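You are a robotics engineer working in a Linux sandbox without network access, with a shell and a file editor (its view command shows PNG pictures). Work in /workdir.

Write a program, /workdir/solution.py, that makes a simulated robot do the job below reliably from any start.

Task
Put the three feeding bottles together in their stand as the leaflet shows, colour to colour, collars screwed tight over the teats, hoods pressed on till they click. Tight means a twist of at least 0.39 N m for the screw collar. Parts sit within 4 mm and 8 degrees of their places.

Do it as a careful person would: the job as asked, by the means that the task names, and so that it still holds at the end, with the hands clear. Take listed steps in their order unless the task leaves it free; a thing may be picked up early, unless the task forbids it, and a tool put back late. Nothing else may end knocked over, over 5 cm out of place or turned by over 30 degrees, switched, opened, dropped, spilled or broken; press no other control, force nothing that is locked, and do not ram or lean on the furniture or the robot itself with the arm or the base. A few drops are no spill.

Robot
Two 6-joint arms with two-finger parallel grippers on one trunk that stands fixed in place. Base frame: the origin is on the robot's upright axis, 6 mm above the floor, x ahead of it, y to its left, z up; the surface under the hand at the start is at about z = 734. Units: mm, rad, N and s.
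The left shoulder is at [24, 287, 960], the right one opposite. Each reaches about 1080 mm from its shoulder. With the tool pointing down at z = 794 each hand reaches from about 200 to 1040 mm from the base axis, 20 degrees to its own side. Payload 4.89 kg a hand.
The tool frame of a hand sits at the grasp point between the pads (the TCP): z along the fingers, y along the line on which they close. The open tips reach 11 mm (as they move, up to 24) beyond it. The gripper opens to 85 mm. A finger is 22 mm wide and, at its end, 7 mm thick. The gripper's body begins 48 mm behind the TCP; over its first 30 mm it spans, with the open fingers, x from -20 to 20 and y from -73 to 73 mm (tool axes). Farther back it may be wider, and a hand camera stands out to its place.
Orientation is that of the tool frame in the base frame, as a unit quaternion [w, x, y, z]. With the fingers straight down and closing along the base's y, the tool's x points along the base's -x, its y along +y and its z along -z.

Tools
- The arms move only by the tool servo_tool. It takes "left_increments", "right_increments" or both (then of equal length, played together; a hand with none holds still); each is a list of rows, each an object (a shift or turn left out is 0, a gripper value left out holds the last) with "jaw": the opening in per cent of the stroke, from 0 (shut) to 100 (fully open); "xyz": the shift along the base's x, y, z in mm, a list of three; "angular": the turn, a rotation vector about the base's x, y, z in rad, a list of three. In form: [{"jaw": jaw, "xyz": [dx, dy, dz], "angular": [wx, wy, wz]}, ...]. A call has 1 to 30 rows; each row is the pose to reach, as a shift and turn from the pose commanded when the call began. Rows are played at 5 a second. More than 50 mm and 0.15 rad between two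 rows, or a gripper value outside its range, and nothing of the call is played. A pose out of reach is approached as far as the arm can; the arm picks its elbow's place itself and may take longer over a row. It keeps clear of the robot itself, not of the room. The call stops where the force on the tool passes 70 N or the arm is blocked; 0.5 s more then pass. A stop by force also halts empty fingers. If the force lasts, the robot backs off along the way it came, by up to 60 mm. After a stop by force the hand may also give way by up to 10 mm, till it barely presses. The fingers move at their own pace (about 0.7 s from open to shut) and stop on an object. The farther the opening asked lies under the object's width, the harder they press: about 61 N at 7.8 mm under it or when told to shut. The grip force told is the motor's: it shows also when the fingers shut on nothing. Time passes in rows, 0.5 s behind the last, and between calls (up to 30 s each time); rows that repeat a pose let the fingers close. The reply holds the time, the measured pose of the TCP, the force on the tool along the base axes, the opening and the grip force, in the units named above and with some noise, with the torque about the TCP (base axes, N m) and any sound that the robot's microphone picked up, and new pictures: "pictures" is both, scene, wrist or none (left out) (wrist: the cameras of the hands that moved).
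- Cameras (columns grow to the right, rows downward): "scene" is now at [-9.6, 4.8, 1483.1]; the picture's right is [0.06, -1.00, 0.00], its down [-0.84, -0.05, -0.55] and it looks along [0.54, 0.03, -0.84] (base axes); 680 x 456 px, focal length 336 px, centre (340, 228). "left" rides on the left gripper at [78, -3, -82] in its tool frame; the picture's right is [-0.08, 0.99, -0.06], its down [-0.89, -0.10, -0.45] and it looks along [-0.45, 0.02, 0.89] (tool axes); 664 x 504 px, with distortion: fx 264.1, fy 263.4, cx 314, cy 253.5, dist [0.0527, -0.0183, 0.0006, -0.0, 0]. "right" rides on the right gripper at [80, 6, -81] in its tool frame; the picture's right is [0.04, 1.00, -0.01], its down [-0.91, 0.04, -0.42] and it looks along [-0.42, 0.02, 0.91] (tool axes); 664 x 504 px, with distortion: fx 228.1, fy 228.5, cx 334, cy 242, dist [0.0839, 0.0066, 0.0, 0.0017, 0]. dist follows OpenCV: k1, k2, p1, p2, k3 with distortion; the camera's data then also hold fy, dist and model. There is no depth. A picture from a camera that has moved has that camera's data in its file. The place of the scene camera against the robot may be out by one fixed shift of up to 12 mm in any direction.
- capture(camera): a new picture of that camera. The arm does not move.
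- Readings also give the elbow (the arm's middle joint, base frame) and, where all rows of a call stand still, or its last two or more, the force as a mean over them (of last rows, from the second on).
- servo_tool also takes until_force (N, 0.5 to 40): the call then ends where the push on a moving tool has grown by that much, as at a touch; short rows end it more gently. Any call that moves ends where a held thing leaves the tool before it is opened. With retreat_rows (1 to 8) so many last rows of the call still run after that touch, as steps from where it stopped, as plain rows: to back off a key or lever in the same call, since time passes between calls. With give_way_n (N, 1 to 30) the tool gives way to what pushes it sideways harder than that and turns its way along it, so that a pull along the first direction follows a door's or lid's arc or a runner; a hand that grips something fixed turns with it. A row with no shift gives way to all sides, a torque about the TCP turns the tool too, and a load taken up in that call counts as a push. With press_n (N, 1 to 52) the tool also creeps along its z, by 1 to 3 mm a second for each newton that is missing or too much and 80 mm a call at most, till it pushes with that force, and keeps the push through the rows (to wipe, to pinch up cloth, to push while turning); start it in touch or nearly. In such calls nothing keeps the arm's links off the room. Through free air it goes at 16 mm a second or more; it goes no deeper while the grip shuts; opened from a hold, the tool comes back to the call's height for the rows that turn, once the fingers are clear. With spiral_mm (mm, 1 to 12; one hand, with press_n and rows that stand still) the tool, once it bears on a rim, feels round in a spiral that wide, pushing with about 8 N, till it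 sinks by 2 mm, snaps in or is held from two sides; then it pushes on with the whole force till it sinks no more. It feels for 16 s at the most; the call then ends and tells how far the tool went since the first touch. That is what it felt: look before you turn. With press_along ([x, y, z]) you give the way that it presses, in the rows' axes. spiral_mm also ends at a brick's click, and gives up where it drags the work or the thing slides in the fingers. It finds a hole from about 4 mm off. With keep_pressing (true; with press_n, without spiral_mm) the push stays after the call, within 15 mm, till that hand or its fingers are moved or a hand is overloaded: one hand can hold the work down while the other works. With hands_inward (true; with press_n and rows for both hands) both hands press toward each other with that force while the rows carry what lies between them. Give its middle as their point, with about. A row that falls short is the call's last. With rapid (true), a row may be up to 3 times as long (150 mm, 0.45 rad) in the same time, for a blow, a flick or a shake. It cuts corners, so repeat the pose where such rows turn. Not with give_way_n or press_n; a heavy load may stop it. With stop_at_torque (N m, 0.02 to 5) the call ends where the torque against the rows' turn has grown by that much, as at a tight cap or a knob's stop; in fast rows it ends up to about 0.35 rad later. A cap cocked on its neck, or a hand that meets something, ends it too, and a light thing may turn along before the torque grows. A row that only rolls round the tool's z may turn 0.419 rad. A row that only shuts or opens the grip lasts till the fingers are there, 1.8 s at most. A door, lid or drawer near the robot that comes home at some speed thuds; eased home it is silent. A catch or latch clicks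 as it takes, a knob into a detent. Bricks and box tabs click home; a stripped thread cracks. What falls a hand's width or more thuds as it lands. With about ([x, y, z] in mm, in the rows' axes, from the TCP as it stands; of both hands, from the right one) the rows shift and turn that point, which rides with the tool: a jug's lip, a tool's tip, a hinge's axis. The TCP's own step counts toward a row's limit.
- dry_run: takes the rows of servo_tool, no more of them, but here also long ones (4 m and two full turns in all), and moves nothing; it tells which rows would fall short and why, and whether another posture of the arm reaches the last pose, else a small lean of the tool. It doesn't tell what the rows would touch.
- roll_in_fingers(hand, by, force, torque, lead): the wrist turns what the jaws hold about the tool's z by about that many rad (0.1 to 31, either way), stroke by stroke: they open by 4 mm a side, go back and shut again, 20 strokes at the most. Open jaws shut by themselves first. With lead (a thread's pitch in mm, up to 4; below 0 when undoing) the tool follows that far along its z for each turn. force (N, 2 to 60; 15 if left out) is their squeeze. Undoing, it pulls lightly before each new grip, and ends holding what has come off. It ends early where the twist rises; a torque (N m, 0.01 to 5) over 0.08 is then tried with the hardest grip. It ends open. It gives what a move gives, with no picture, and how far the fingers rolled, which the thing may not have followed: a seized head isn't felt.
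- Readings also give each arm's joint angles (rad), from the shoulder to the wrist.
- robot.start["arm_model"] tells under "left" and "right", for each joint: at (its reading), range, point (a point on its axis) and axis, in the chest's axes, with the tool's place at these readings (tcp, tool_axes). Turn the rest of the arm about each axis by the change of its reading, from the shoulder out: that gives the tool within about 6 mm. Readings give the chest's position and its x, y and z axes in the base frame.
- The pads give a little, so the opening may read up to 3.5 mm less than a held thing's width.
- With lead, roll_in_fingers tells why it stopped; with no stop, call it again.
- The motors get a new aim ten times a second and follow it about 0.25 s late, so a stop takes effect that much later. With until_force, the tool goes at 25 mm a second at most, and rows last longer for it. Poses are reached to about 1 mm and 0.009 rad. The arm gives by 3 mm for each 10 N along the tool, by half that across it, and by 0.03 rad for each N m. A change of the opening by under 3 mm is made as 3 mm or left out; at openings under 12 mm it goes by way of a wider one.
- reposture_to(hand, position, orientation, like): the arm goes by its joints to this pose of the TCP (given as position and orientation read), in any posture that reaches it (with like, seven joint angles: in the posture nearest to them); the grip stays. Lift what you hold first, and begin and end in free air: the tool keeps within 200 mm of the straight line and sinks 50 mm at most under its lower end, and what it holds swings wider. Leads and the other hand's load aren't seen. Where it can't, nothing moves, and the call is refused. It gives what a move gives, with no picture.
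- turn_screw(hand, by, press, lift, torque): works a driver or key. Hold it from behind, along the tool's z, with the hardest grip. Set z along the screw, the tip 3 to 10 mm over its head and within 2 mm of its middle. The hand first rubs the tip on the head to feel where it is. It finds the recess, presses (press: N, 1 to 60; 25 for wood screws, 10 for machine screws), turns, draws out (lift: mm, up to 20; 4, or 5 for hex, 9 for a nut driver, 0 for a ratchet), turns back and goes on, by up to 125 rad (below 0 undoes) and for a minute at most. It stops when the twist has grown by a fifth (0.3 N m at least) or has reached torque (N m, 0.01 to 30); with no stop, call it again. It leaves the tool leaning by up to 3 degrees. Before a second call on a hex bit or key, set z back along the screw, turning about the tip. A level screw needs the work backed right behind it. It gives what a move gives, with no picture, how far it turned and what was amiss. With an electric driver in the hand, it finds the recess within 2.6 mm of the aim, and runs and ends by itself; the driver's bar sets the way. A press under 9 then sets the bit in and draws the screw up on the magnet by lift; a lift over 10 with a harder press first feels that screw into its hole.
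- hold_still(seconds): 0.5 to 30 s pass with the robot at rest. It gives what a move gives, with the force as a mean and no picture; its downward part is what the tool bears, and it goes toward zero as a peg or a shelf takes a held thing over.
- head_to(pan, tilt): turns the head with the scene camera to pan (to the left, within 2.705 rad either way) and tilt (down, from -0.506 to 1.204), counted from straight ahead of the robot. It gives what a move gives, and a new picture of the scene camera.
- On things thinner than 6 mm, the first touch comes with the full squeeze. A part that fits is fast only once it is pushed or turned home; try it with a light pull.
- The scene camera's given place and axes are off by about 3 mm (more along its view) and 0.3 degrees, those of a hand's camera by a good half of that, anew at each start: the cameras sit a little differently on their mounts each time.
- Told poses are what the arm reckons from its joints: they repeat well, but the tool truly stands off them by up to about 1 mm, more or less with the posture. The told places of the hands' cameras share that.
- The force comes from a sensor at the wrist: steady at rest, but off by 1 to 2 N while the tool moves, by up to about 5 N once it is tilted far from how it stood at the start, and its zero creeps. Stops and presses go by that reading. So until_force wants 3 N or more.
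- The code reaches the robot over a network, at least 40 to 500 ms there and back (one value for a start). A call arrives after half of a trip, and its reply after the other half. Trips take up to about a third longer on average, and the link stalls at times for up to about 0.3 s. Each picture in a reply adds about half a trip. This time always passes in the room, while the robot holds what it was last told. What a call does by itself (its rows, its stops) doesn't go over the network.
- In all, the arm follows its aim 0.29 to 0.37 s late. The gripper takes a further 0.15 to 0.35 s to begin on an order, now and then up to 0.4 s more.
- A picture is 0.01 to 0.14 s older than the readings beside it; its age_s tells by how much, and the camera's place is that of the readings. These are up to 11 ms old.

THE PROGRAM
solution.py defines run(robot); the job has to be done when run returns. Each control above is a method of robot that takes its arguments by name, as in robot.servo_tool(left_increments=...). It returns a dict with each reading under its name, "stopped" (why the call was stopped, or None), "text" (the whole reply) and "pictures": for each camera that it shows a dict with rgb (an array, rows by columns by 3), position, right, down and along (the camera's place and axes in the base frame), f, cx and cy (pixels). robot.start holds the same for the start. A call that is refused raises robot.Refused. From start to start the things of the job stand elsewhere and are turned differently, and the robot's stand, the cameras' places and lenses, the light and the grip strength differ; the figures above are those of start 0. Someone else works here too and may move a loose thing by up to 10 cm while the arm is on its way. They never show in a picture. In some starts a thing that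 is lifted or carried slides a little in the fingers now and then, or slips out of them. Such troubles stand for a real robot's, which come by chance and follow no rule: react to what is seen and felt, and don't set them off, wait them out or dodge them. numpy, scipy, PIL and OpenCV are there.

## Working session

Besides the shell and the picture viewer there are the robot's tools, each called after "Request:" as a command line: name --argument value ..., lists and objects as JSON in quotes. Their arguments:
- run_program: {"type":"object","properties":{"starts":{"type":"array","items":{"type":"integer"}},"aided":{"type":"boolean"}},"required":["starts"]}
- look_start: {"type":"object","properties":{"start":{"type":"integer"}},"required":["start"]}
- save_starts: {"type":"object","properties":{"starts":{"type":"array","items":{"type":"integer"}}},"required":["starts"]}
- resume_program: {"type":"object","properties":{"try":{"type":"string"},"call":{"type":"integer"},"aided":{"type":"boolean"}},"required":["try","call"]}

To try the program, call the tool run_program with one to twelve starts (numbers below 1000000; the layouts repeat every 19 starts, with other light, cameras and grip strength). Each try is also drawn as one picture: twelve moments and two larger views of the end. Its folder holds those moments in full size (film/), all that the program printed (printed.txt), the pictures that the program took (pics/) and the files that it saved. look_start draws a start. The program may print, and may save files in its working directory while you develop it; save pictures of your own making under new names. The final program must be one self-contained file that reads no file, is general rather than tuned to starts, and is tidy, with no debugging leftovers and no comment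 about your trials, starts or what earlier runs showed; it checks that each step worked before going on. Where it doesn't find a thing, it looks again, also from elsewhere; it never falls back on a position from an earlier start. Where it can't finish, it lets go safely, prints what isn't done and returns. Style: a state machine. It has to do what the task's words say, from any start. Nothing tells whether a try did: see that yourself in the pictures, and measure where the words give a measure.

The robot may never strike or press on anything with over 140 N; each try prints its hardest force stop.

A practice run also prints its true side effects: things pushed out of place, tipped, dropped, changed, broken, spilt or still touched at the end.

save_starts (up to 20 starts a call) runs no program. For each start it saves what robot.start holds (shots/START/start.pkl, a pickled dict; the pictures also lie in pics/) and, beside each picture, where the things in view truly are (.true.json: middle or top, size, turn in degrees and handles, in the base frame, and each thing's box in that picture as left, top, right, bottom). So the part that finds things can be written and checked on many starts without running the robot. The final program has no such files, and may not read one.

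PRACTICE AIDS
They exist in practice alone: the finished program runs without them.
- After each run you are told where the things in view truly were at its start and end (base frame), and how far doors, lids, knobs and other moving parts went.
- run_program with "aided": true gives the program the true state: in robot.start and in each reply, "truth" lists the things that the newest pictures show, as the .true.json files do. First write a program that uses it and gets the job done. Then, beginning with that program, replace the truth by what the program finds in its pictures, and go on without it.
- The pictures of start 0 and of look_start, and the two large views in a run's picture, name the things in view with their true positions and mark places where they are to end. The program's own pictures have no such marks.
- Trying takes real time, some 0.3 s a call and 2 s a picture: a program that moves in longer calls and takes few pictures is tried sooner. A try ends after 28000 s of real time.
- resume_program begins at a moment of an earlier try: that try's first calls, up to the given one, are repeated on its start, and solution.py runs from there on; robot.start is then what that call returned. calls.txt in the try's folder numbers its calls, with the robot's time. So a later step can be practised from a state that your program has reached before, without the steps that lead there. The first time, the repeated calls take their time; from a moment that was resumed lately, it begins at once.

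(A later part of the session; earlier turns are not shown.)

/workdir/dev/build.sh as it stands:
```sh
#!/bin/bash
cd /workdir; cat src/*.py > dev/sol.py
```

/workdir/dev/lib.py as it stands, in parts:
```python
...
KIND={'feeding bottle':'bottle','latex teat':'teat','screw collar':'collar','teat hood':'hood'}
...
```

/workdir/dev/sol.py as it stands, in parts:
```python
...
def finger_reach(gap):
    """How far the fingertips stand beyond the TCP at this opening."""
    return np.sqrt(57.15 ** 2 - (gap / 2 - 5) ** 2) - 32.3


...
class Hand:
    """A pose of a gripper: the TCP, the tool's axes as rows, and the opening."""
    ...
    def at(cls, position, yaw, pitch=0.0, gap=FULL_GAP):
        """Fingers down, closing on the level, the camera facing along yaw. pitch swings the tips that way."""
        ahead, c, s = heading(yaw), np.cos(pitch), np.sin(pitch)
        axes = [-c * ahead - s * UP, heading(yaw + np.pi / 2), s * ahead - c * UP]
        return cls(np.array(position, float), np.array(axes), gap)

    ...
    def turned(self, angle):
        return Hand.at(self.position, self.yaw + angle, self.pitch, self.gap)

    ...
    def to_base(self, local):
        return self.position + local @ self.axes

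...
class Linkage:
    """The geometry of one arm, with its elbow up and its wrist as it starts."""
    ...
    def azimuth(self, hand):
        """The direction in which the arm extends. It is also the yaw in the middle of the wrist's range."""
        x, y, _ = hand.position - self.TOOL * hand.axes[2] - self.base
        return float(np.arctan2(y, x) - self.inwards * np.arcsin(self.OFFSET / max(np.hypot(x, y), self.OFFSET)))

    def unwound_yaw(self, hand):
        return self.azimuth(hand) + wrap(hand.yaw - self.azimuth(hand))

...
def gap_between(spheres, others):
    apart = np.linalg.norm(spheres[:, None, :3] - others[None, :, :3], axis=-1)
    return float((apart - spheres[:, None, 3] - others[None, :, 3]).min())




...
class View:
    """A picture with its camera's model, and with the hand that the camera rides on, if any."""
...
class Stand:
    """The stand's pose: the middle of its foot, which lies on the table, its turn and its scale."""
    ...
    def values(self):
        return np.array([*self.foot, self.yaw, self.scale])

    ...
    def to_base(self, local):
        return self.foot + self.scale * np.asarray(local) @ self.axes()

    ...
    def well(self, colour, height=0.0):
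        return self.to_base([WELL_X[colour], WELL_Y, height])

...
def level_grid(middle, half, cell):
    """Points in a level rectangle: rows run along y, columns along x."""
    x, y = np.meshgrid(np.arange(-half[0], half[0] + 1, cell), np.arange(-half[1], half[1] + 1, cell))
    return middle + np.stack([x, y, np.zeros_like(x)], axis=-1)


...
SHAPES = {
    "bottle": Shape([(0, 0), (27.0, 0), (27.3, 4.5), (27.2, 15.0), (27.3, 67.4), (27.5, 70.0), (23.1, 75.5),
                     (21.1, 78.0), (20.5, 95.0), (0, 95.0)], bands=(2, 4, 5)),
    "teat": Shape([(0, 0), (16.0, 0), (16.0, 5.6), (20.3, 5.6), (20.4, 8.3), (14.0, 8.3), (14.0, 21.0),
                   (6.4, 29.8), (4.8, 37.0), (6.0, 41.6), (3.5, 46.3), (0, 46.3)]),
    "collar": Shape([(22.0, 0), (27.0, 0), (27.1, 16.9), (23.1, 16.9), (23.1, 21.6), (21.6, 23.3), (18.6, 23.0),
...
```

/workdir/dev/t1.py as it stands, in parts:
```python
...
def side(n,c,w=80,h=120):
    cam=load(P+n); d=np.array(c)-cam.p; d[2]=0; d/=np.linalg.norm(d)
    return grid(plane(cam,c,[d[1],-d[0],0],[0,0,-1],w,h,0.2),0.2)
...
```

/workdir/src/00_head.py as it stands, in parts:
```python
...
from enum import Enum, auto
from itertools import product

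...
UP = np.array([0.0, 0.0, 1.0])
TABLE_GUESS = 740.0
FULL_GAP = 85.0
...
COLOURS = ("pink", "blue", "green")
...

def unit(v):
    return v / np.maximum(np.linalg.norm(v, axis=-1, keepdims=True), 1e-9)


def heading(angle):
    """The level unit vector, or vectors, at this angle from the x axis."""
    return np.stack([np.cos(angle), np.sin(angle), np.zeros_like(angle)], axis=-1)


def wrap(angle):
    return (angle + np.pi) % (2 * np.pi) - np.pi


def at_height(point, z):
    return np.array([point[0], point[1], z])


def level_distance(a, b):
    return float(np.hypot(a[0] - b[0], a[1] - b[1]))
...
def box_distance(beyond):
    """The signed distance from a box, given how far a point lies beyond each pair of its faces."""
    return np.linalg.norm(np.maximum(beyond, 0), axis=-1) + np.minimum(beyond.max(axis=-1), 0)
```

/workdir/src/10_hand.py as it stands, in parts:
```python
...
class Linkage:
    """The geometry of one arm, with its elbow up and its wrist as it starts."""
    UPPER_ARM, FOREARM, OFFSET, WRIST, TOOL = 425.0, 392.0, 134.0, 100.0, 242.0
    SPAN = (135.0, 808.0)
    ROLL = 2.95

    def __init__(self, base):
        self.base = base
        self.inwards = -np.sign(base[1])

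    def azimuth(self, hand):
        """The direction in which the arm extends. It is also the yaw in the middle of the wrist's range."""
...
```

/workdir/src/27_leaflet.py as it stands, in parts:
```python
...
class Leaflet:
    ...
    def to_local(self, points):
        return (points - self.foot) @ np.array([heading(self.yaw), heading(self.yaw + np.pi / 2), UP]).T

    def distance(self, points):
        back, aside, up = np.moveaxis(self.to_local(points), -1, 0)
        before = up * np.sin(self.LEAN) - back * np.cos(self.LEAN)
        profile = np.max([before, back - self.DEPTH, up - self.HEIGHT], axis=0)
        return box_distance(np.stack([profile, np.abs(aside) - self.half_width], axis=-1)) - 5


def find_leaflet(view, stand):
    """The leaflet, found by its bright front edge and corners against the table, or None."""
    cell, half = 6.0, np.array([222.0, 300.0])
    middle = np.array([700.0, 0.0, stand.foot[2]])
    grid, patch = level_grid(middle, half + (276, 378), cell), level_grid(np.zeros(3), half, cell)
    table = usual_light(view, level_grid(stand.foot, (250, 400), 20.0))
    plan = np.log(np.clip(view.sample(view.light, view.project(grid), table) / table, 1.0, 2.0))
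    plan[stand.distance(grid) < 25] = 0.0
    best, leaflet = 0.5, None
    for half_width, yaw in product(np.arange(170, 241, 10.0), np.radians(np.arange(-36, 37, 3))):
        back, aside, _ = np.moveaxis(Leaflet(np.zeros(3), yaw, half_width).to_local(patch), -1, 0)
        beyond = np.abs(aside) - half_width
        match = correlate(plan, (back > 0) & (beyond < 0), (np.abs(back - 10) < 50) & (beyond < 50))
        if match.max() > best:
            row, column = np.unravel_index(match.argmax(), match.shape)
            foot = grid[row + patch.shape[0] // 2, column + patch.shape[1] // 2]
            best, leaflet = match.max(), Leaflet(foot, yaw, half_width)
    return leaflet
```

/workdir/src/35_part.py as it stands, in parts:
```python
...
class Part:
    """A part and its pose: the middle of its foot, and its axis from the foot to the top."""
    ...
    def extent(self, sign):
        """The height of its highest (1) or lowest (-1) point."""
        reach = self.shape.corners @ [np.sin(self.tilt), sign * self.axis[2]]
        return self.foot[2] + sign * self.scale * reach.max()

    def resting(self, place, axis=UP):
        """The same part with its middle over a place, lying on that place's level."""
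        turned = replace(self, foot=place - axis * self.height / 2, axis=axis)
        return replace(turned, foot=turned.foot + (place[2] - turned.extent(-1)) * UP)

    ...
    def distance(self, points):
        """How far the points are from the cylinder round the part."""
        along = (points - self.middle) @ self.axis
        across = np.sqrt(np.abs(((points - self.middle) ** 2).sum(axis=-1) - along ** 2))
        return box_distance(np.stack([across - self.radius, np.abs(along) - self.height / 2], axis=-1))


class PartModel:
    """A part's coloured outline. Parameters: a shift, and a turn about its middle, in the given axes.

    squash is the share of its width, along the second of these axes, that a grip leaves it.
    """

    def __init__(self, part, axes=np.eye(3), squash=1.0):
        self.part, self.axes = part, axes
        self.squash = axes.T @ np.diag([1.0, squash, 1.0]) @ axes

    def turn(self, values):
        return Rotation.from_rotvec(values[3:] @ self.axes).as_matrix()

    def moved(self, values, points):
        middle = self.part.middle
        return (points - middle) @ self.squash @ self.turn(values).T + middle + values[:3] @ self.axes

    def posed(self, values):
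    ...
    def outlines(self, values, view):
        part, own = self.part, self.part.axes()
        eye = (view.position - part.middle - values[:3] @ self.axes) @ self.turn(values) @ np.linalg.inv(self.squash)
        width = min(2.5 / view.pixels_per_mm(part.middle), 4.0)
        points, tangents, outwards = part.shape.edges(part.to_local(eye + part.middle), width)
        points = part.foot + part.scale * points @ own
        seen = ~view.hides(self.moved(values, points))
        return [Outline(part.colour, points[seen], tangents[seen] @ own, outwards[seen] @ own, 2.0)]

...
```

View /tmp/a.png

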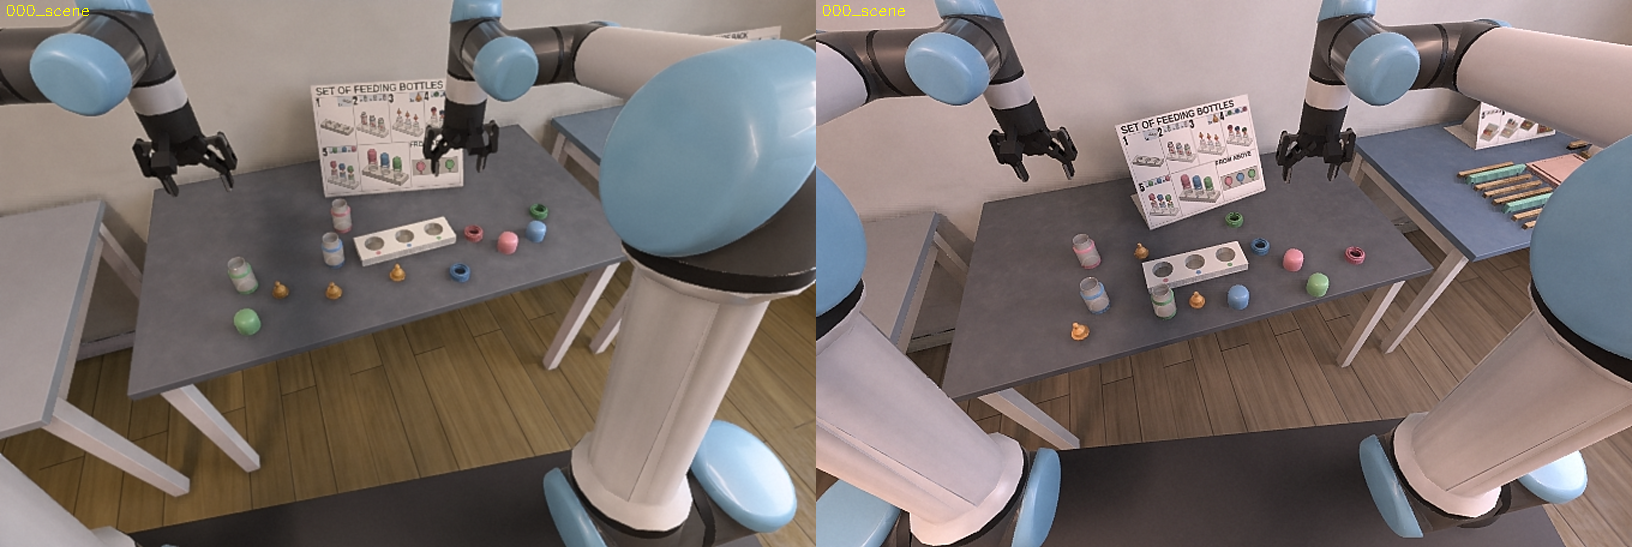

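```bash
cd /workdir && python3 - <<'E'
p='/workdir/src/27_leaflet.py'; s=open(p).read()
s=s.replace('''    middle = np.array([700.0, 0.0, stand.foot[2]])
    grid, patch = level_grid(middle, half + (276, 378), cell), level_grid(np.zeros(3), half, cell)
''','''    grid = level_grid(stand.foot + (200, 0, 0), half + (210, 360), cell)
    patch = level_grid(np.zeros(3), half, cell)
'''); open(p,'w').write(s)
p='/workdir/src/00_head.py'; s=open(p).read()
s=s.replace('''

def unit(''','''
# The leaflet's steps, and at scale 1 how high over the table each one leaves a part's foot.
STEPS = ("bottle", "teat", "collar", "tighten", "hood", "click")
FOOT_HEIGHT = {"bottle": 6.0, "teat": 95.3, "collar": 96.5, "tighten": 89.7, "hood": 108.5, "click": 107.0}
PART_OF = {"tighten": "collar", "click": "hood"}

PITCH_RANGE = np.radians([-62.0, 40.0])
TIGHT, TIGHT_ENOUGH = 0.65, 0.47


class Setback(Exception):
    """A step did not go as planned."""


def unit(''',1); open(p,'w').write(s)
p='/workdir/src/35_part.py'; s=open(p).read()
s=s.replace('''        return box_distance(np.stack([across - self.radius, np.abs(along) - self.height / 2], axis=-1))
''','''        return box_distance(np.stack([across - self.radius, np.abs(along) - self.height / 2], axis=-1))

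    def spheres(self):
        """Small spheres along the rims of that cylinder."""
        ring = (self.radius - 5) * heading(np.arange(8) * np.pi / 4) @ self.axes()
        centres = np.vstack([self.foot + height * self.axis + ring for height in (5, self.height - 5)])
        return np.column_stack([centres, np.full(len(centres), 6.0)])
''').replace('''Parameters: a shift, and a turn about its middle, in the given axes.''','''Parameters: a shift, and a turn about the pivot, in the given axes.''').replace('''squash=1.0):
        self.part, self.axes = part, axes
''','''pivot=None, squash=1.0):
        self.part, self.axes = part, axes
        self.pivot = part.middle if pivot is None else pivot
''').replace('''        middle = self.part.middle
        return (points - middle) @ self.squash @ self.turn(values).T + middle + values[:3] @ self.axes
''','''        return (points - self.pivot) @ self.squash @ self.turn(values).T + self.pivot + values[:3] @ self.axes
''').replace("(view.position - part.middle - values[:3] @ self.axes)","(view.position - self.pivot - values[:3] @ self.axes)").replace("eye + part.middle","eye + self.pivot")
open(p,'w').write(s)
E
cat > src/40_arm.py <<'E'
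# ---------------------------------------------------------------- moving an arm

class Arm:
    """One arm: its moves, its grip, its camera and the part that it carries."""

    def __init__(self, robot, side, readings):
        self.robot, self.side, self.readings = robot, side, readings
        self.linkage = Linkage(np.add(readings["arm_model"][side]["point"][0], readings["chest position"]))
        self.mount_error = np.zeros(6)
        self.load = None
        self.heard_snap = False

    def reading(self, name):
        return np.array(self.readings[f"{self.side}_{name}"], float)

    @property
    def hand(self):
        axes = Rotation.from_quat(np.roll(self.reading("orientation"), -1)).as_matrix().T
        return Hand(self.reading("position"), axes, float(np.clip(self.reading("finger_gap"), 0, FULL_GAP)))

    def servo(self, rows, **options):
        """Play rows. Returns whether the call ended at a touch or twist that was asked for."""
        reply = self.robot.servo_tool(**{f"{self.side}_increments": rows}, **options)
        self.readings.update(reply)
        sounds = [line for line in reply["text"].splitlines() if "heard" in line]
        self.heard_snap |= any("snap" in line or "click" in line for line in sounds)
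        stopped = reply.get("stopped")
        if stopped and "left the tool" in stopped:
            self.load = None
            raise Setback("a part slipped out of the fingers")
        if stopped and not options.keys() & {"until_force", "stop_at_torque", "press_n"}:
            raise Setback(f"the {self.side} arm {stopped}")
        return bool(stopped)

    def rows_to(self, poses):
        here = self.hand
        return [{"xyz": (pose.position - here.position).tolist(),
                 "angular": Rotation.from_matrix(pose.axes.T @ here.axes).as_rotvec().tolist()} for pose in poses]

    def follow(self, poses, **options):
        """Go through the poses, in as few calls as their number and their turn allow."""
        while poses:
            rows = list(takewhile(lambda row: np.linalg.norm(row["angular"]) < 2.9, self.rows_to(poses[:30])))
            if self.servo(rows, **options):
                return True
            poses = poses[len(rows):]
            if poses:
                poses = self.line(self.hand, poses[0]) + poses[1:]
        return False

    def line(self, start, goal, step=42.0):
        """Poses that lead straight to the goal, turning the way that the wrist's range allows."""
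        first, last = (np.array([*pose.position, self.linkage.unwound_yaw(pose), pose.pitch]) for pose in (start, goal))
        count = max(np.linalg.norm((last - first)[:3]) / step, np.linalg.norm((last - first)[3:]) / 0.135, 1)
        return [Hand.at(pose[:3], *pose[3:], goal.gap) for pose in np.linspace(first, last, int(np.ceil(count)) + 1)[1:]]

    def move(self, goal, step=42.0, **options):
        return self.follow(self.line(self.hand, goal, step), **options)

    def feel_to(self, goal, step=5.0):
        """Go slowly to the goal or to the first touch. Returns how much of the way is left."""
        self.move(goal, step, until_force=4.0 if step < 3 else 6.0)
        return float(np.linalg.norm(goal.position - self.hand.position))

    def press(self, force, rows, **options):
        self.servo([{"xyz": [0.0, 0.0, 0.0]}] * rows, press_n=force, press_along=[0.0, 0.0, -1.0], **options)

    def ease(self):
        """Take the push off whatever the tool bears on."""
        push = self.reading("contact_force")[2]
        if push > 5:
            self.servo([{"xyz": [0.0, 0.0, 0.3 * push]}])

    def grip(self, gap):
        self.servo([{"jaw": float(np.clip(100 * gap / FULL_GAP, 0, 100))}])

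    def open_to(self, gap):
        if abs(self.hand.gap - gap) > 2.5:
            self.grip(gap)
        self.load = None

    def look(self):
        self.servo([{"xyz": [0.0, 0.0, 0.0]}], pictures="wrist")
        return View(self.readings["pictures"][self.side], self.hand, self.mount_error)

    def within_reach(self, hand):
        """The pose, shifted on its level towards the middle of the arm's range as far as need be."""
        out = (hand.position - self.linkage.base) * [1, 1, 0]
        way = 550 * unit(out) - out
        shifted = (hand.shifted(share * way) for share in np.linspace(0, 1, 40))
        return next((pose for pose in shifted if self.linkage.slack(pose) >= 0), hand)

    def take_up(self, part):
        self.load = in_hand(part, self.hand)

    def spheres(self, hand):
        load = [] if self.load is None else [carried(self.load, hand).spheres()]
        return np.vstack([self.linkage.spheres(hand), *load])


E
cat > src/45_grasp.py <<'E'
# ---------------------------------------------------------------- grasps

def in_hand(part, hand):
    """The part in the tool's frame."""
    return replace(part, foot=hand.to_local(part.foot), axis=hand.axes @ part.axis)


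def carried(load, hand):
    """A part given in the tool's frame, in the base frame."""
    return replace(load, foot=hand.to_base(load.foot), axis=load.axis @ hand.axes)


def upright_pitch(load):
    """The pitch of the hand at which its load is upright."""
    return float(np.arctan2(-load.axis[0], -load.axis[2]))


def delivering(load, foot, yaw, pitch=None):
    """The pose of the hand that brings its load's foot to a place, opened as for letting go."""
    hand = Hand.at(foot, yaw, upright_pitch(load) if pitch is None else pitch, open_gap(load))
    return hand.shifted(foot - carried(load, hand).foot)


def open_gap(part):
    return 2 * part.radius + 13


def end_grasp(part, yaw, pitch=0.0):
    """The grasp along a part's axis: a bottle by its neck, a teat just over its flange."""
    height = {"bottle": 78 * part.scale + 22, "teat": 10 * part.scale + 23, "collar": 23.0, "hood": 28.0}[part.kind]
    return Hand.at(part.foot + height * part.axis, yaw, pitch, open_gap(part))


def slanting_grasp(part, yaw, pitch):
    """A grasp of a part that has tipped over, with the fingertips just clear of what it lies on."""
    hand = Hand.at(part.foot, yaw, pitch, open_gap(part))
    height = {"bottle": 45 - 18 * part.axis @ hand.axes[2], "teat": 13.0, "collar": 9.0, "hood": 17.0}[part.kind]
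    centre = part.foot + height * part.scale * part.axis
    tips = centre[2] - finger_reach(1.3 * part.radius) * np.cos(pitch) - 11 * abs(np.sin(pitch))
    back = max(6.0, (part.extent(-1) + 2.0 - tips) / np.cos(pitch))
    return replace(hand, position=centre - back * hand.axes[2])


def setting_down_pitch(load):
    """The pitch at which to set a load down: upright if that can be, else on its side."""
    upright = upright_pitch(load)
    if abs(upright - np.clip(upright, *PITCH_RANGE)) > 0.4:
        upright -= np.sign(upright) * np.pi / 2
    return float(np.clip(upright, *PITCH_RANGE))


def grasps(part):
    """Ways to take a part, each with a cost for how far it is from setting the part upright with ease."""
    yaws = np.arange(0, 2 * np.pi, np.pi / 12)
    if part.tilt < 0.1:
        return [(end_grasp(part, yaw), 0.0) for yaw in yaws]
    lean = np.arctan2(part.axis[1], part.axis[0])
    if part.tilt < 0.6:
        return [(end_grasp(part, lean, -part.tilt), 0.0), (end_grasp(part, lean + np.pi, part.tilt), 0.0)]
    ways = []
    for yaw, pitch in product(yaws if part.tilt > 3.0 else (lean, lean + np.pi), np.linspace(*PITCH_RANGE, 15)):
        hand = slanting_grasp(part, yaw, pitch)
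        load = in_hand(part, hand)
        final = setting_down_pitch(load)
        left = abs(upright_pitch(load) - final)
        ways.append((hand, 25 * left + 6 * (pitch + 0.2) ** 2 + 6 * (final + 0.2) ** 2))
    return ways


E
cat > src/50_bench.py <<'E'
# ---------------------------------------------------------------- what is known, and plans

class Bench:
    """What is known of the things on the table, and which steps are done."""

    def __init__(self):
        self.stand = None
        self.leaflet = None
        self.loose = []
        self.area = None
        self.progress = dict.fromkeys(COLOURS, 0)

    @property
    def table(self):
        return TABLE_GUESS if self.stand is None else self.stand.foot[2]

    def place(self, step, colour):
        """The part of a step, where that step leaves it."""
        kind = PART_OF.get(step, step)
        return Part(kind, "amber" if kind == "teat" else colour, self.stand.scale,
                    self.stand.well(colour, FOOT_HEIGHT[step]))

    def fitted(self, colours=COLOURS):
        return [self.place(step, colour) for colour in colours for step in STEPS[:self.progress[colour]]]

    def pending(self):
        return [(step, colour) for index, step in enumerate(STEPS) for colour in COLOURS
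                if index >= self.progress[colour]]

    def wanted(self):
        return [self.place(step, colour) for step, colour in self.pending() if step in SHAPES]

    def things(self, but=None):
        """All obstacles, but for a part and whatever shares its place."""
        parts = [part for part in self.loose + self.fitted()
                 if but is None or level_distance(part.middle, but.middle) > 20]
        return parts + [thing for thing in (self.stand, self.leaflet) if thing is not None]

    def clearance(self, spheres, things):
        """The least room between spheres and things. All but the fingers must clear the table, too."""
        centres, radii = spheres[:, :3], spheres[:, 3]
        over_table = np.where(radii > 15, centres[:, 2] - self.table, np.inf)
        return float((np.min([over_table] + [thing.distance(centres) for thing in things], axis=0) - radii).min())

    def merit(self, arm, hand, things):
        """How good a pose is for its room and its reach."""
        slack = min(arm.linkage.slack(hand), arm.linkage.slack(hand.shifted(90 * UP)))
        if slack < 0:
            return -np.inf
        room = self.clearance(arm.linkage.spheres(hand), things)
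        twist = abs(wrap(hand.yaw - arm.linkage.azimuth(hand)))
        return min(room, 20.0) + 3 * min(room - 3, 0.0) + min(slack, 50.0) / 5 - 2 * twist

    def route(self, arm, goal, other):
        """Poses from where the hand is to the goal, or to the nearest roomy place over it."""
        things, others = self.things(), other.spheres(other.hand)
        floor = max([part.extent(1) for part in self.loose], default=self.table) + 15
        line = [arm.hand] + arm.line(arm.hand, replace(goal, gap=max(goal.gap, arm.hand.gap)))
        heights = []
        for hand in line:
            while hand.position[2] < self.table + 430:
                spheres = arm.spheres(arm.within_reach(hand))
                if min(self.clearance(spheres, things), gap_between(spheres, others)) > 20 \
                        and (spheres[:, 2] - spheres[:, 3]).min() > floor:
                    break
                hand = hand.shifted(8 * UP)
            heights.append(hand.position[2])
        heights[1:-1] = np.max([heights[:-2], heights[1:-1], heights[2:]], axis=0)
        heights = np.minimum(np.maximum.accumulate(heights), np.maximum.accumulate(heights[::-1])[::-1])
        poses = [arm.hand]
        for hand, z in zip(line, heights):
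            poses += arm.line(poses[-1], arm.within_reach(replace(hand, position=at_height(hand.position, z))), 48.0)
        return poses[1:]

    def best_delivery(self, arm, load, place):
        """The merit and the pose with which an arm best brings its load to a place."""
        things = self.things(but=place)
        poses = [delivering(load, place.foot, yaw) for yaw in self.stand.yaw + np.arange(0, 2 * np.pi, np.pi / 8)]
        return max(((self.merit(arm, pose, things), pose) for pose in poses), key=first)

    def best_grasp(self, arm, part):
        things = self.things(but=part)
        return max(((self.merit(arm, hand, things) - cost, hand) for hand, cost in grasps(part)), key=first)

    def carry_merit(self, arm, part, place):
        """How well an arm can take a part and bring it to its place; much less if it has to hand it on."""
        delivery, _ = self.best_delivery(arm, in_hand(place, end_grasp(place, 0.0)), place)
        return self.best_grasp(arm, part)[0] + max(delivery, -40.0) * (1.0 if part.tilt < 0.6 else 0.05)

    def free_spot(self, arm, takers):
        """The pose in which to set a load down on the table, where one of the takers can reach it."""
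        things, pitch = self.things(), setting_down_pitch(arm.load)
        spots = level_grid(self.stand.foot, (400, 600), 25.0).reshape(-1, 3)
        inside = np.array([cv2.pointPolygonTest(self.area, (x, y), True) for x, y, _ in spots.tolist()])
        room = np.min([thing.distance(spots + 10 * UP) for thing in things], axis=0)
        worth = (np.minimum(room, 85) + np.minimum(inside, 60) / 2
                 - np.linalg.norm(spots - arm.hand.position, axis=1) / 15) / 3
        ways = []
        for index in np.argsort(-worth):
            spot = spots[index]
            if inside[index] < 0 or room[index] < 45 or not any(reaches(taker, spot) for taker in takers):
                continue
            for yaw in np.arange(0, 2 * np.pi, np.pi / 6):
                hand = delivering(arm.load, spot, yaw, pitch)
                part = carried(arm.load, hand)
                hand = hand.shifted(part.resting(spot, part.axis).foot - part.foot)
                if np.isfinite(merit := self.merit(arm, hand, things)):
                    ways.append((merit + worth[index], hand))
            if len(ways) > 300:
                break
        if not ways:
            raise Setback("there is no room to set a part down")
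        return max(ways, key=first)[1]

    def screwing_plans(self, arms, colour, things):
        """Ways for one hand to hold a bottle from the side while the other turns its collar, the best first."""
        collar, plans = self.place("tighten", colour), []
        for holder, turner in (arms, arms[::-1]):
            middle = turner.linkage.azimuth(end_grasp(collar, 0.0))
            turns = [end_grasp(collar, yaw) for yaw in middle + np.arange(-2.8, 2.81, 0.2)]
            if turner.linkage.slack(turns[len(turns) // 2].shifted(70 * UP)) < 0:
                continue
            turning = [turner.linkage.spheres(hand) for hand in turns]
            free = np.array([self.clearance(spheres, things) for spheres in turning])
            for yaw, dip in product(self.stand.yaw + np.arange(0, 2 * np.pi, np.pi / 18), np.radians([16, 22, 28])):
                hold = Hand.at(self.stand.well(colour, 55.0), yaw, dip - np.pi / 2, open_gap(collar) + 4)
                hold = hold.shifted(-8 * hold.axes[2])
                slack = min(holder.linkage.slack(hold), holder.linkage.slack(hold.shifted(140 * UP)))
                if slack < 0:
                    continue
                holding = holder.linkage.spheres(hold)
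                room = self.clearance(holding[holding[:, 3] > 10], things)
                if room < 3:
                    continue
                between = np.minimum([gap_between(holding, spheres) for spheres in turning], free)
                strokes = np.lib.stride_tricks.sliding_window_view(between, 8).min(axis=1)
                if strokes.max() > 0:
                    merit = min(room, 20.0) + min(strokes.max(), 10.0) + min(slack, 60.0) / 6
                    plans.append((merit, ScrewingPlan(holder, hold, turner, turns[strokes.argmax() + 7].yaw, 1.4)))
        return [plan for _, plan in sorted(plans, key=first, reverse=True)]


@dataclass
class ScrewingPlan:
    """Who holds the bottle and how, who turns, and from which yaw and how far each stroke goes."""
    holder: Arm
    hold: Hand
    turner: Arm
    yaw: float
    stroke: float


def reaches(arm, spot):
    """Whether an arm can work from above at a spot with some ease."""
    low = Hand.at(spot + 20 * UP, 0.0)
    low = low.turned(arm.linkage.azimuth(low))
    return min(arm.linkage.slack(low), arm.linkage.slack(low.shifted(190 * UP))) > 30


E
sed -i 's/^from itertools import product/from itertools import product, takewhile/' src/00_head.py
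cat >> src/00_head.py <<'E'
def first(items):
    return items[0]


E
sed -i 's/first, last = (np.array(\[\*pose.position/begin, end = (np.array([*pose.position/; s/(last - first)/(end - begin)/g; s/np.linspace(first, last,/np.linspace(begin, end,/' src/40_arm.py
cat > dev/t9.py <<'E'
from lib import *
def bench_of(s):
    d=pickle.load(open(f'../shots/{s}/start.pkl','rb')); T=json.load(open(f'../shots/{s}/pics/000_scene.true.json'))['things']; th=T[0]
    b=Bench(); sc=th['size'][0]/280; b.stand=Stand(np.array([*th['centre'][:2],th['foot_top_z'][0]]),np.radians(th['yaw']),sc)
    b.leaflet=find_leaflet(View(d['pictures']['scene']),b.stand)
    b.loose=[Part(KIND[t['name']],'pink',sc,at_height(t['centre'],b.table)) for t in T if t['name'] in KIND]
    return b,[Arm(None,h,d) for h in('left','right')]
if __name__=='__main__':
  for s in range(19):
    b,arms=bench_of(s); t=time.time()
    g=[max(b.best_grasp(a,p)[0] for a in arms) for p in b.loose]
    b.loose=[p for p in b.loose if p.kind=='hood']; b.progress=dict.fromkeys(COLOURS,3); o=[]
    for c in COLOURS:
        th=b.things(but=b.place('collar',c)); P=b.screwing_plans(arms,c,th)
        if not P: o.append('NONE'); continue
        p=P[0]; sp=p.holder.linkage.spheres(p.hold)
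        o.append(f"{len(P)}:{p.holder.side[0]} rel{np.degrees(wrap(p.hold.yaw-p.holder.linkage.azimuth(p.hold))):.0f} dip{np.degrees(p.hold.pitch)+90:.0f} room{b.clearance(sp[sp[:,3]>10],th):.0f} sl{p.holder.linkage.slack(p.hold):.0f} btw{min(gap_between(sp,p.turner.linkage.spheres(end_grasp(b.place('tighten',c),p.yaw-k))) for k in(0,.7,1.4)):.0f}")
    print(s,b.leaflet.foot[:2],'grasp',round(min(g)),' | '.join(o),round(time.time()-t,1))
E
dev/build.sh; cd dev; python3 t9.py
```

```text
0 [752.  60.] grasp 28 23:l rel61 dip22 room23 sl99 btw5 | 3:l rel89 dip28 room8 sl57 btw3 | 26:l rel-114 dip22 room18 sl77 btw8 0.8
1 [712. 110.] grasp 24 46:r rel-73 dip22 room23 sl54 btw10 | 7:l rel8 dip16 room9 sl125 btw10 | 47:l rel60 dip16 room21 sl85 btw21 1.0Traceback (most recent call last):
  File "/workdir/dev/t9.py", line 18, in <module>
    print(s,b.leaflet.foot[:2],'grasp',round(min(g)),' | '.join(o),round(time.time()-t,1))
                                       ~~~~~^^^^^^^^
OverflowError: cannot convert float infinity to integer
```

```bash
cd /workdir/dev && sed -i "s/round(min(g))/np.round(min(g)),b.loose0[np.argmin(g)]/; s/    g=\[max(b.best_grasp/    b.loose0=[p.foot[:2] for p in b.loose]; g=[max(b.best_grasp/" t9.py && python3 t9.py
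```

```text
0 [752.  60.] grasp 28.0 [ 552. -280.] 23:l rel61 dip22 room23 sl99 btw5 | 3:l rel89 dip28 room8 sl57 btw3 | 26:l rel-114 dip22 room18 sl77 btw8 1.0
1 [712. 110.] grasp 24.0 [609.   7.] 46:r rel-73 dip22 room23 sl54 btw10 | 7:l rel8 dip16 room9 sl125 btw10 | 47:l rel60 dip16 room21 sl85 btw21 1.1
2 [ 992. -148.] grasp -inf [855.  15.] 20:l rel110 dip22 room20 sl65 btw13 | NONE | NONE 0.6
3 [ 756. -164.] grasp 30.0 [ 338. -296.] 40:l rel111 dip22 room24 sl69 btw10 | 3:l rel65 dip16 room10 sl63 btw6 | 18:r rel-71 dip22 room24 sl61 btw13 0.9
4 [ 803. -199.] grasp 29.0 [ 643. -424.] 24:l rel72 dip22 room22 sl59 btw14 | NONE | 30:r rel-72 dip22 room22 sl57 btw14 0.9
5 [834. -18.] grasp 30.0 [623. 373.] 44:r rel-109 dip22 room25 sl60 btw15 | 2:r rel112 dip22 room11 sl69 btw8 | 47:l rel58 dip16 room22 sl98 btw21 1.0
6 [ 705. -118.] grasp 29.0 [ 586. -281.] 40:l rel69 dip22 room22 sl68 btw14 | 3:r rel-22 dip22 room7 sl216 btw7 | 37:r rel-65 dip22 room22 sl80 btw14 1.1
7 [706.  51.] grasp 29.0 [332. 256.] 45:l rel51 dip16 room22 sl127 btw15 | 8:l rel-117 dip22 room10 sl90 btw8 | 54:r rel-64 dip16 room22 sl69 btw20 1.1
8 [ 826. -114.] grasp 22.0 [433. 176.] 28:l rel67 dip22 room22 sl73 btw13 | NONE | 21:r rel-69 dip22 room22 sl66 btw14 0.8
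9 [912. -59.] grasp 28.0 [ 694. -179.] 35:l rel60 dip16 room21 sl88 btw17 | NONE | 29:r rel-67 dip22 room24 sl74 btw14 0.9
10 [699.  38.] grasp 26.0 [ 589. -116.] 44:l rel109 dip22 room22 sl62 btw12 | 5:l rel-110 dip22 room7 sl63 btw8 | 40:r rel-67 dip22 room19 sl76 btw12 1.2
11 [818.   4.] grasp 29.0 [527.  86.] 27:r rel-137 dip28 room23 sl64 btw2 | 4:l rel99 dip28 room5 sl63 btw2 | 43:l rel43 dip22 room20 sl78 btw10 1.1
12 [765. -36.] grasp 27.0 [691. 101.] 40:r rel-66 dip22 room22 sl78 btw11 | 7:r rel-29 dip16 room8 sl111 btw6 | 53:l rel109 dip22 room22 sl60 btw11 1.2
13 [817.  97.] grasp 29.0 [578. 383.] 38:l rel59 dip16 room21 sl92 btw13 | 4:l rel-126 dip22 room4 sl86 btw9 | 39:r rel-68 dip22 room23 sl71 btw13 1.0
14 [746.  50.] grasp 28.0 [ 359. -414.] 37:r rel-69 dip22 room23 sl66 btw14 | 7:r rel-29 dip16 room9 sl176 btw4 | 65:l rel112 dip22 room21 sl70 btw12 1.2
15 [709.  61.] grasp 30.0 [ 500. -465.] 60:r rel-71 dip22 room20 sl60 btw14 | 7:l rel23 dip16 room5 sl143 btw4 | 63:l rel65 dip22 room20 sl83 btw11 1.2
16 [683.  75.] grasp 29.0 [456.  15.] 26:r rel-67 dip16 room19 sl56 btw9 | 5:r rel-110 dip22 room7 sl64 btw6 | 18:l rel-110 dip22 room22 sl65 btw5 1.0
17 [798. -19.] grasp 29.0 [ 563. -518.] 57:l rel58 dip16 room19 sl96 btw14 | 5:r rel-17 dip22 room10 sl185 btw7 | 44:r rel-67 dip22 room24 sl73 btw15 1.0
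18 [736.   5.] grasp 28.0 [ 586. -139.] 64:l rel60 dip16 room22 sl88 btw15 | 9:r rel-17 dip16 room10 sl122 btw6 | 52:r rel-63 dip16 room22 sl71 btw22 1.1
```

```bash
cd /workdir && python3 - <<'E'
p='/workdir/src/50_bench.py'; s=open(p).read()
s=s.replace('''        slack = min(arm.linkage.slack(hand), arm.linkage.slack(hand.shifted(90 * UP)))''','''        slack = min(arm.linkage.slack(hand), arm.linkage.slack(hand.shifted(45 * UP)))''')
s=s.replace('''            for yaw, dip in product(self.stand.yaw + np.arange(0, 2 * np.pi, np.pi / 18), np.radians([16, 22, 28])):
                hold = Hand.at(self.stand.well(colour, 55.0), yaw, dip - np.pi / 2, open_gap(collar) + 4)
''','''            for yaw, pitch in product(self.stand.yaw + np.arange(0, 2 * np.pi, np.pi / 18), HOLDING_PITCHES):
                hold = Hand.at(self.stand.well(colour, 53.0), yaw, pitch, open_gap(collar))
''')
open(p,'w').write(s)
p='/workdir/src/00_head.py'; s=open(p).read()
s=s.replace('TIGHT, TIGHT_E','HOLDING_PITCHES = np.radians([-74.0, -68.0, -62.0, 54.0, 59.0, 64.0])\nTIGHT, TIGHT_E'); open(p,'w').write(s)
E
sed -i 's/SPAN = (135.0, 808.0)/SPAN = (135.0, 811.0)/' src/10_hand.py
dev/build.sh; cd dev; sed -i 's/dip{np.degrees(p.hold.pitch)+90:.0f}/p{np.degrees(p.hold.pitch):.0f}/' t9.py; python3 t9.py | cut -d' ' -f1,5- | sed 's/.*grasp//' | cut -c1-150
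```

```text
 28.0 [ 552. -280.] 48:l rel-127 p59 room18 sl117 btw7 | 9:r rel73 p64 room7 sl71 btw8 | 117:l rel-10 p59 room18 sl159 btw11 1.8
1 24.0 [609.   7.] 128:r rel-73 p-68 room21 sl54 btw10 | 11:l rel8 p-74 room10 sl128 btw9 | 109:l rel61 p-68 room21 sl96 btw14 1.9
 22.0 [855.  15.] 64:l rel110 p-68 room18 sl65 btw13 | 2:l rel51 p59 room7 sl100 btw2 | 4:l rel66 p59 room14 sl6 btw3 0.9
 30.0 [ 338. -296.] 124:l rel-12 p59 room20 sl241 btw11 | 8:l rel-114 p64 room8 sl91 btw8 | 45:r rel116 p59 room20 sl118 btw9 1.8
 29.0 [ 643. -424.] 68:l rel72 p-68 room20 sl59 btw14 | 4:r rel-46 p59 room8 sl184 btw3 | 101:r rel-64 p-68 room20 sl87 btw10 1.5
5 30.0 [623. 373.] 123:r rel58 p59 room21 sl138 btw11 | 8:l rel-5 p64 room10 sl241 btw9 | 87:l rel58 p-68 room23 sl109 btw14 1.5
 29.0 [ 586. -281.] 107:l rel60 p-68 room19 sl101 btw10 | 8:r rel-57 p64 room4 sl124 btw9 | 87:r rel-65 p-68 room19 sl80 btw14 1.7
 29.0 [332. 256.] 100:l rel59 p-68 room22 sl106 btw15 | 18:l rel62 p64 room9 sl106 btw8 | 120:r rel-65 p-68 room22 sl83 btw13 1.8
 22.0 [433. 176.] 93:l rel59 p-68 room19 sl106 btw9 | 7:l rel45 p64 room4 sl176 btw9 | 60:r rel-69 p-68 room19 sl66 btw14 1.4
9 28.0 [ 694. -179.] 115:l rel60 p-68 room21 sl100 btw10 | 8:r rel-20 p64 room7 sl288 btw8 | 82:r rel-67 p-68 room21 sl74 btw14 1.5
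 26.0 [ 589. -116.] 126:l rel109 p-68 room20 sl62 btw13 | 12:r rel-22 p64 room5 sl199 btw8 | 98:r rel-67 p-68 room19 sl76 btw13 1.7
 29.0 [527.  86.] 77:r rel-50 p54 room23 sl180 btw5 | 8:r rel82 p59 room6 sl77 btw2 | 82:l rel43 p-68 room18 sl81 btw10 1.6
12 27.0 [691. 101.] 115:r rel-66 p-68 room20 sl78 btw11 | 18:l rel33 p64 room5 sl230 btw8 | 127:l rel109 p-68 room20 sl60 btw11 1.7
 29.0 [578. 383.] 117:l rel68 p-68 room21 sl72 btw13 | 12:l rel54 p64 room7 sl139 btw8 | 92:r rel-68 p-68 room21 sl71 btw14 1.6
 28.0 [ 359. -414.] 113:r rel-69 p-68 room20 sl66 btw15 | 18:l rel36 p64 room6 sl215 btw8 | 137:l rel55 p-68 room20 sl123 btw12 1.8
 30.0 [ 500. -465.] 109:r rel-71 p-68 room18 sl60 btw14 | 11:l rel53 p59 room6 sl156 btw4 | 113:l rel65 p-68 room18 sl83 btw12 1.8
 29.0 [456.  15.] 54:r rel128 p54 room24 sl116 btw6 | 8:l rel-96 p64 room4 sl49 btw9 | 84:r rel-51 p54 room24 sl177 btw6 1.7
17 29.0 [ 563. -518.] 119:l rel-61 p59 room20 sl128 btw11 | 11:l rel46 p64 room8 sl169 btw8 | 95:r rel-67 p-68 room22 sl73 btw15 1.5
 28.0 [ 586. -139.] 137:l rel-81 p59 room20 sl78 btw10 | 18:r rel-42 p64 room8 sl189 btw8 | 111:r rel-65 p-68 room22 sl84 btw14 1.8
```

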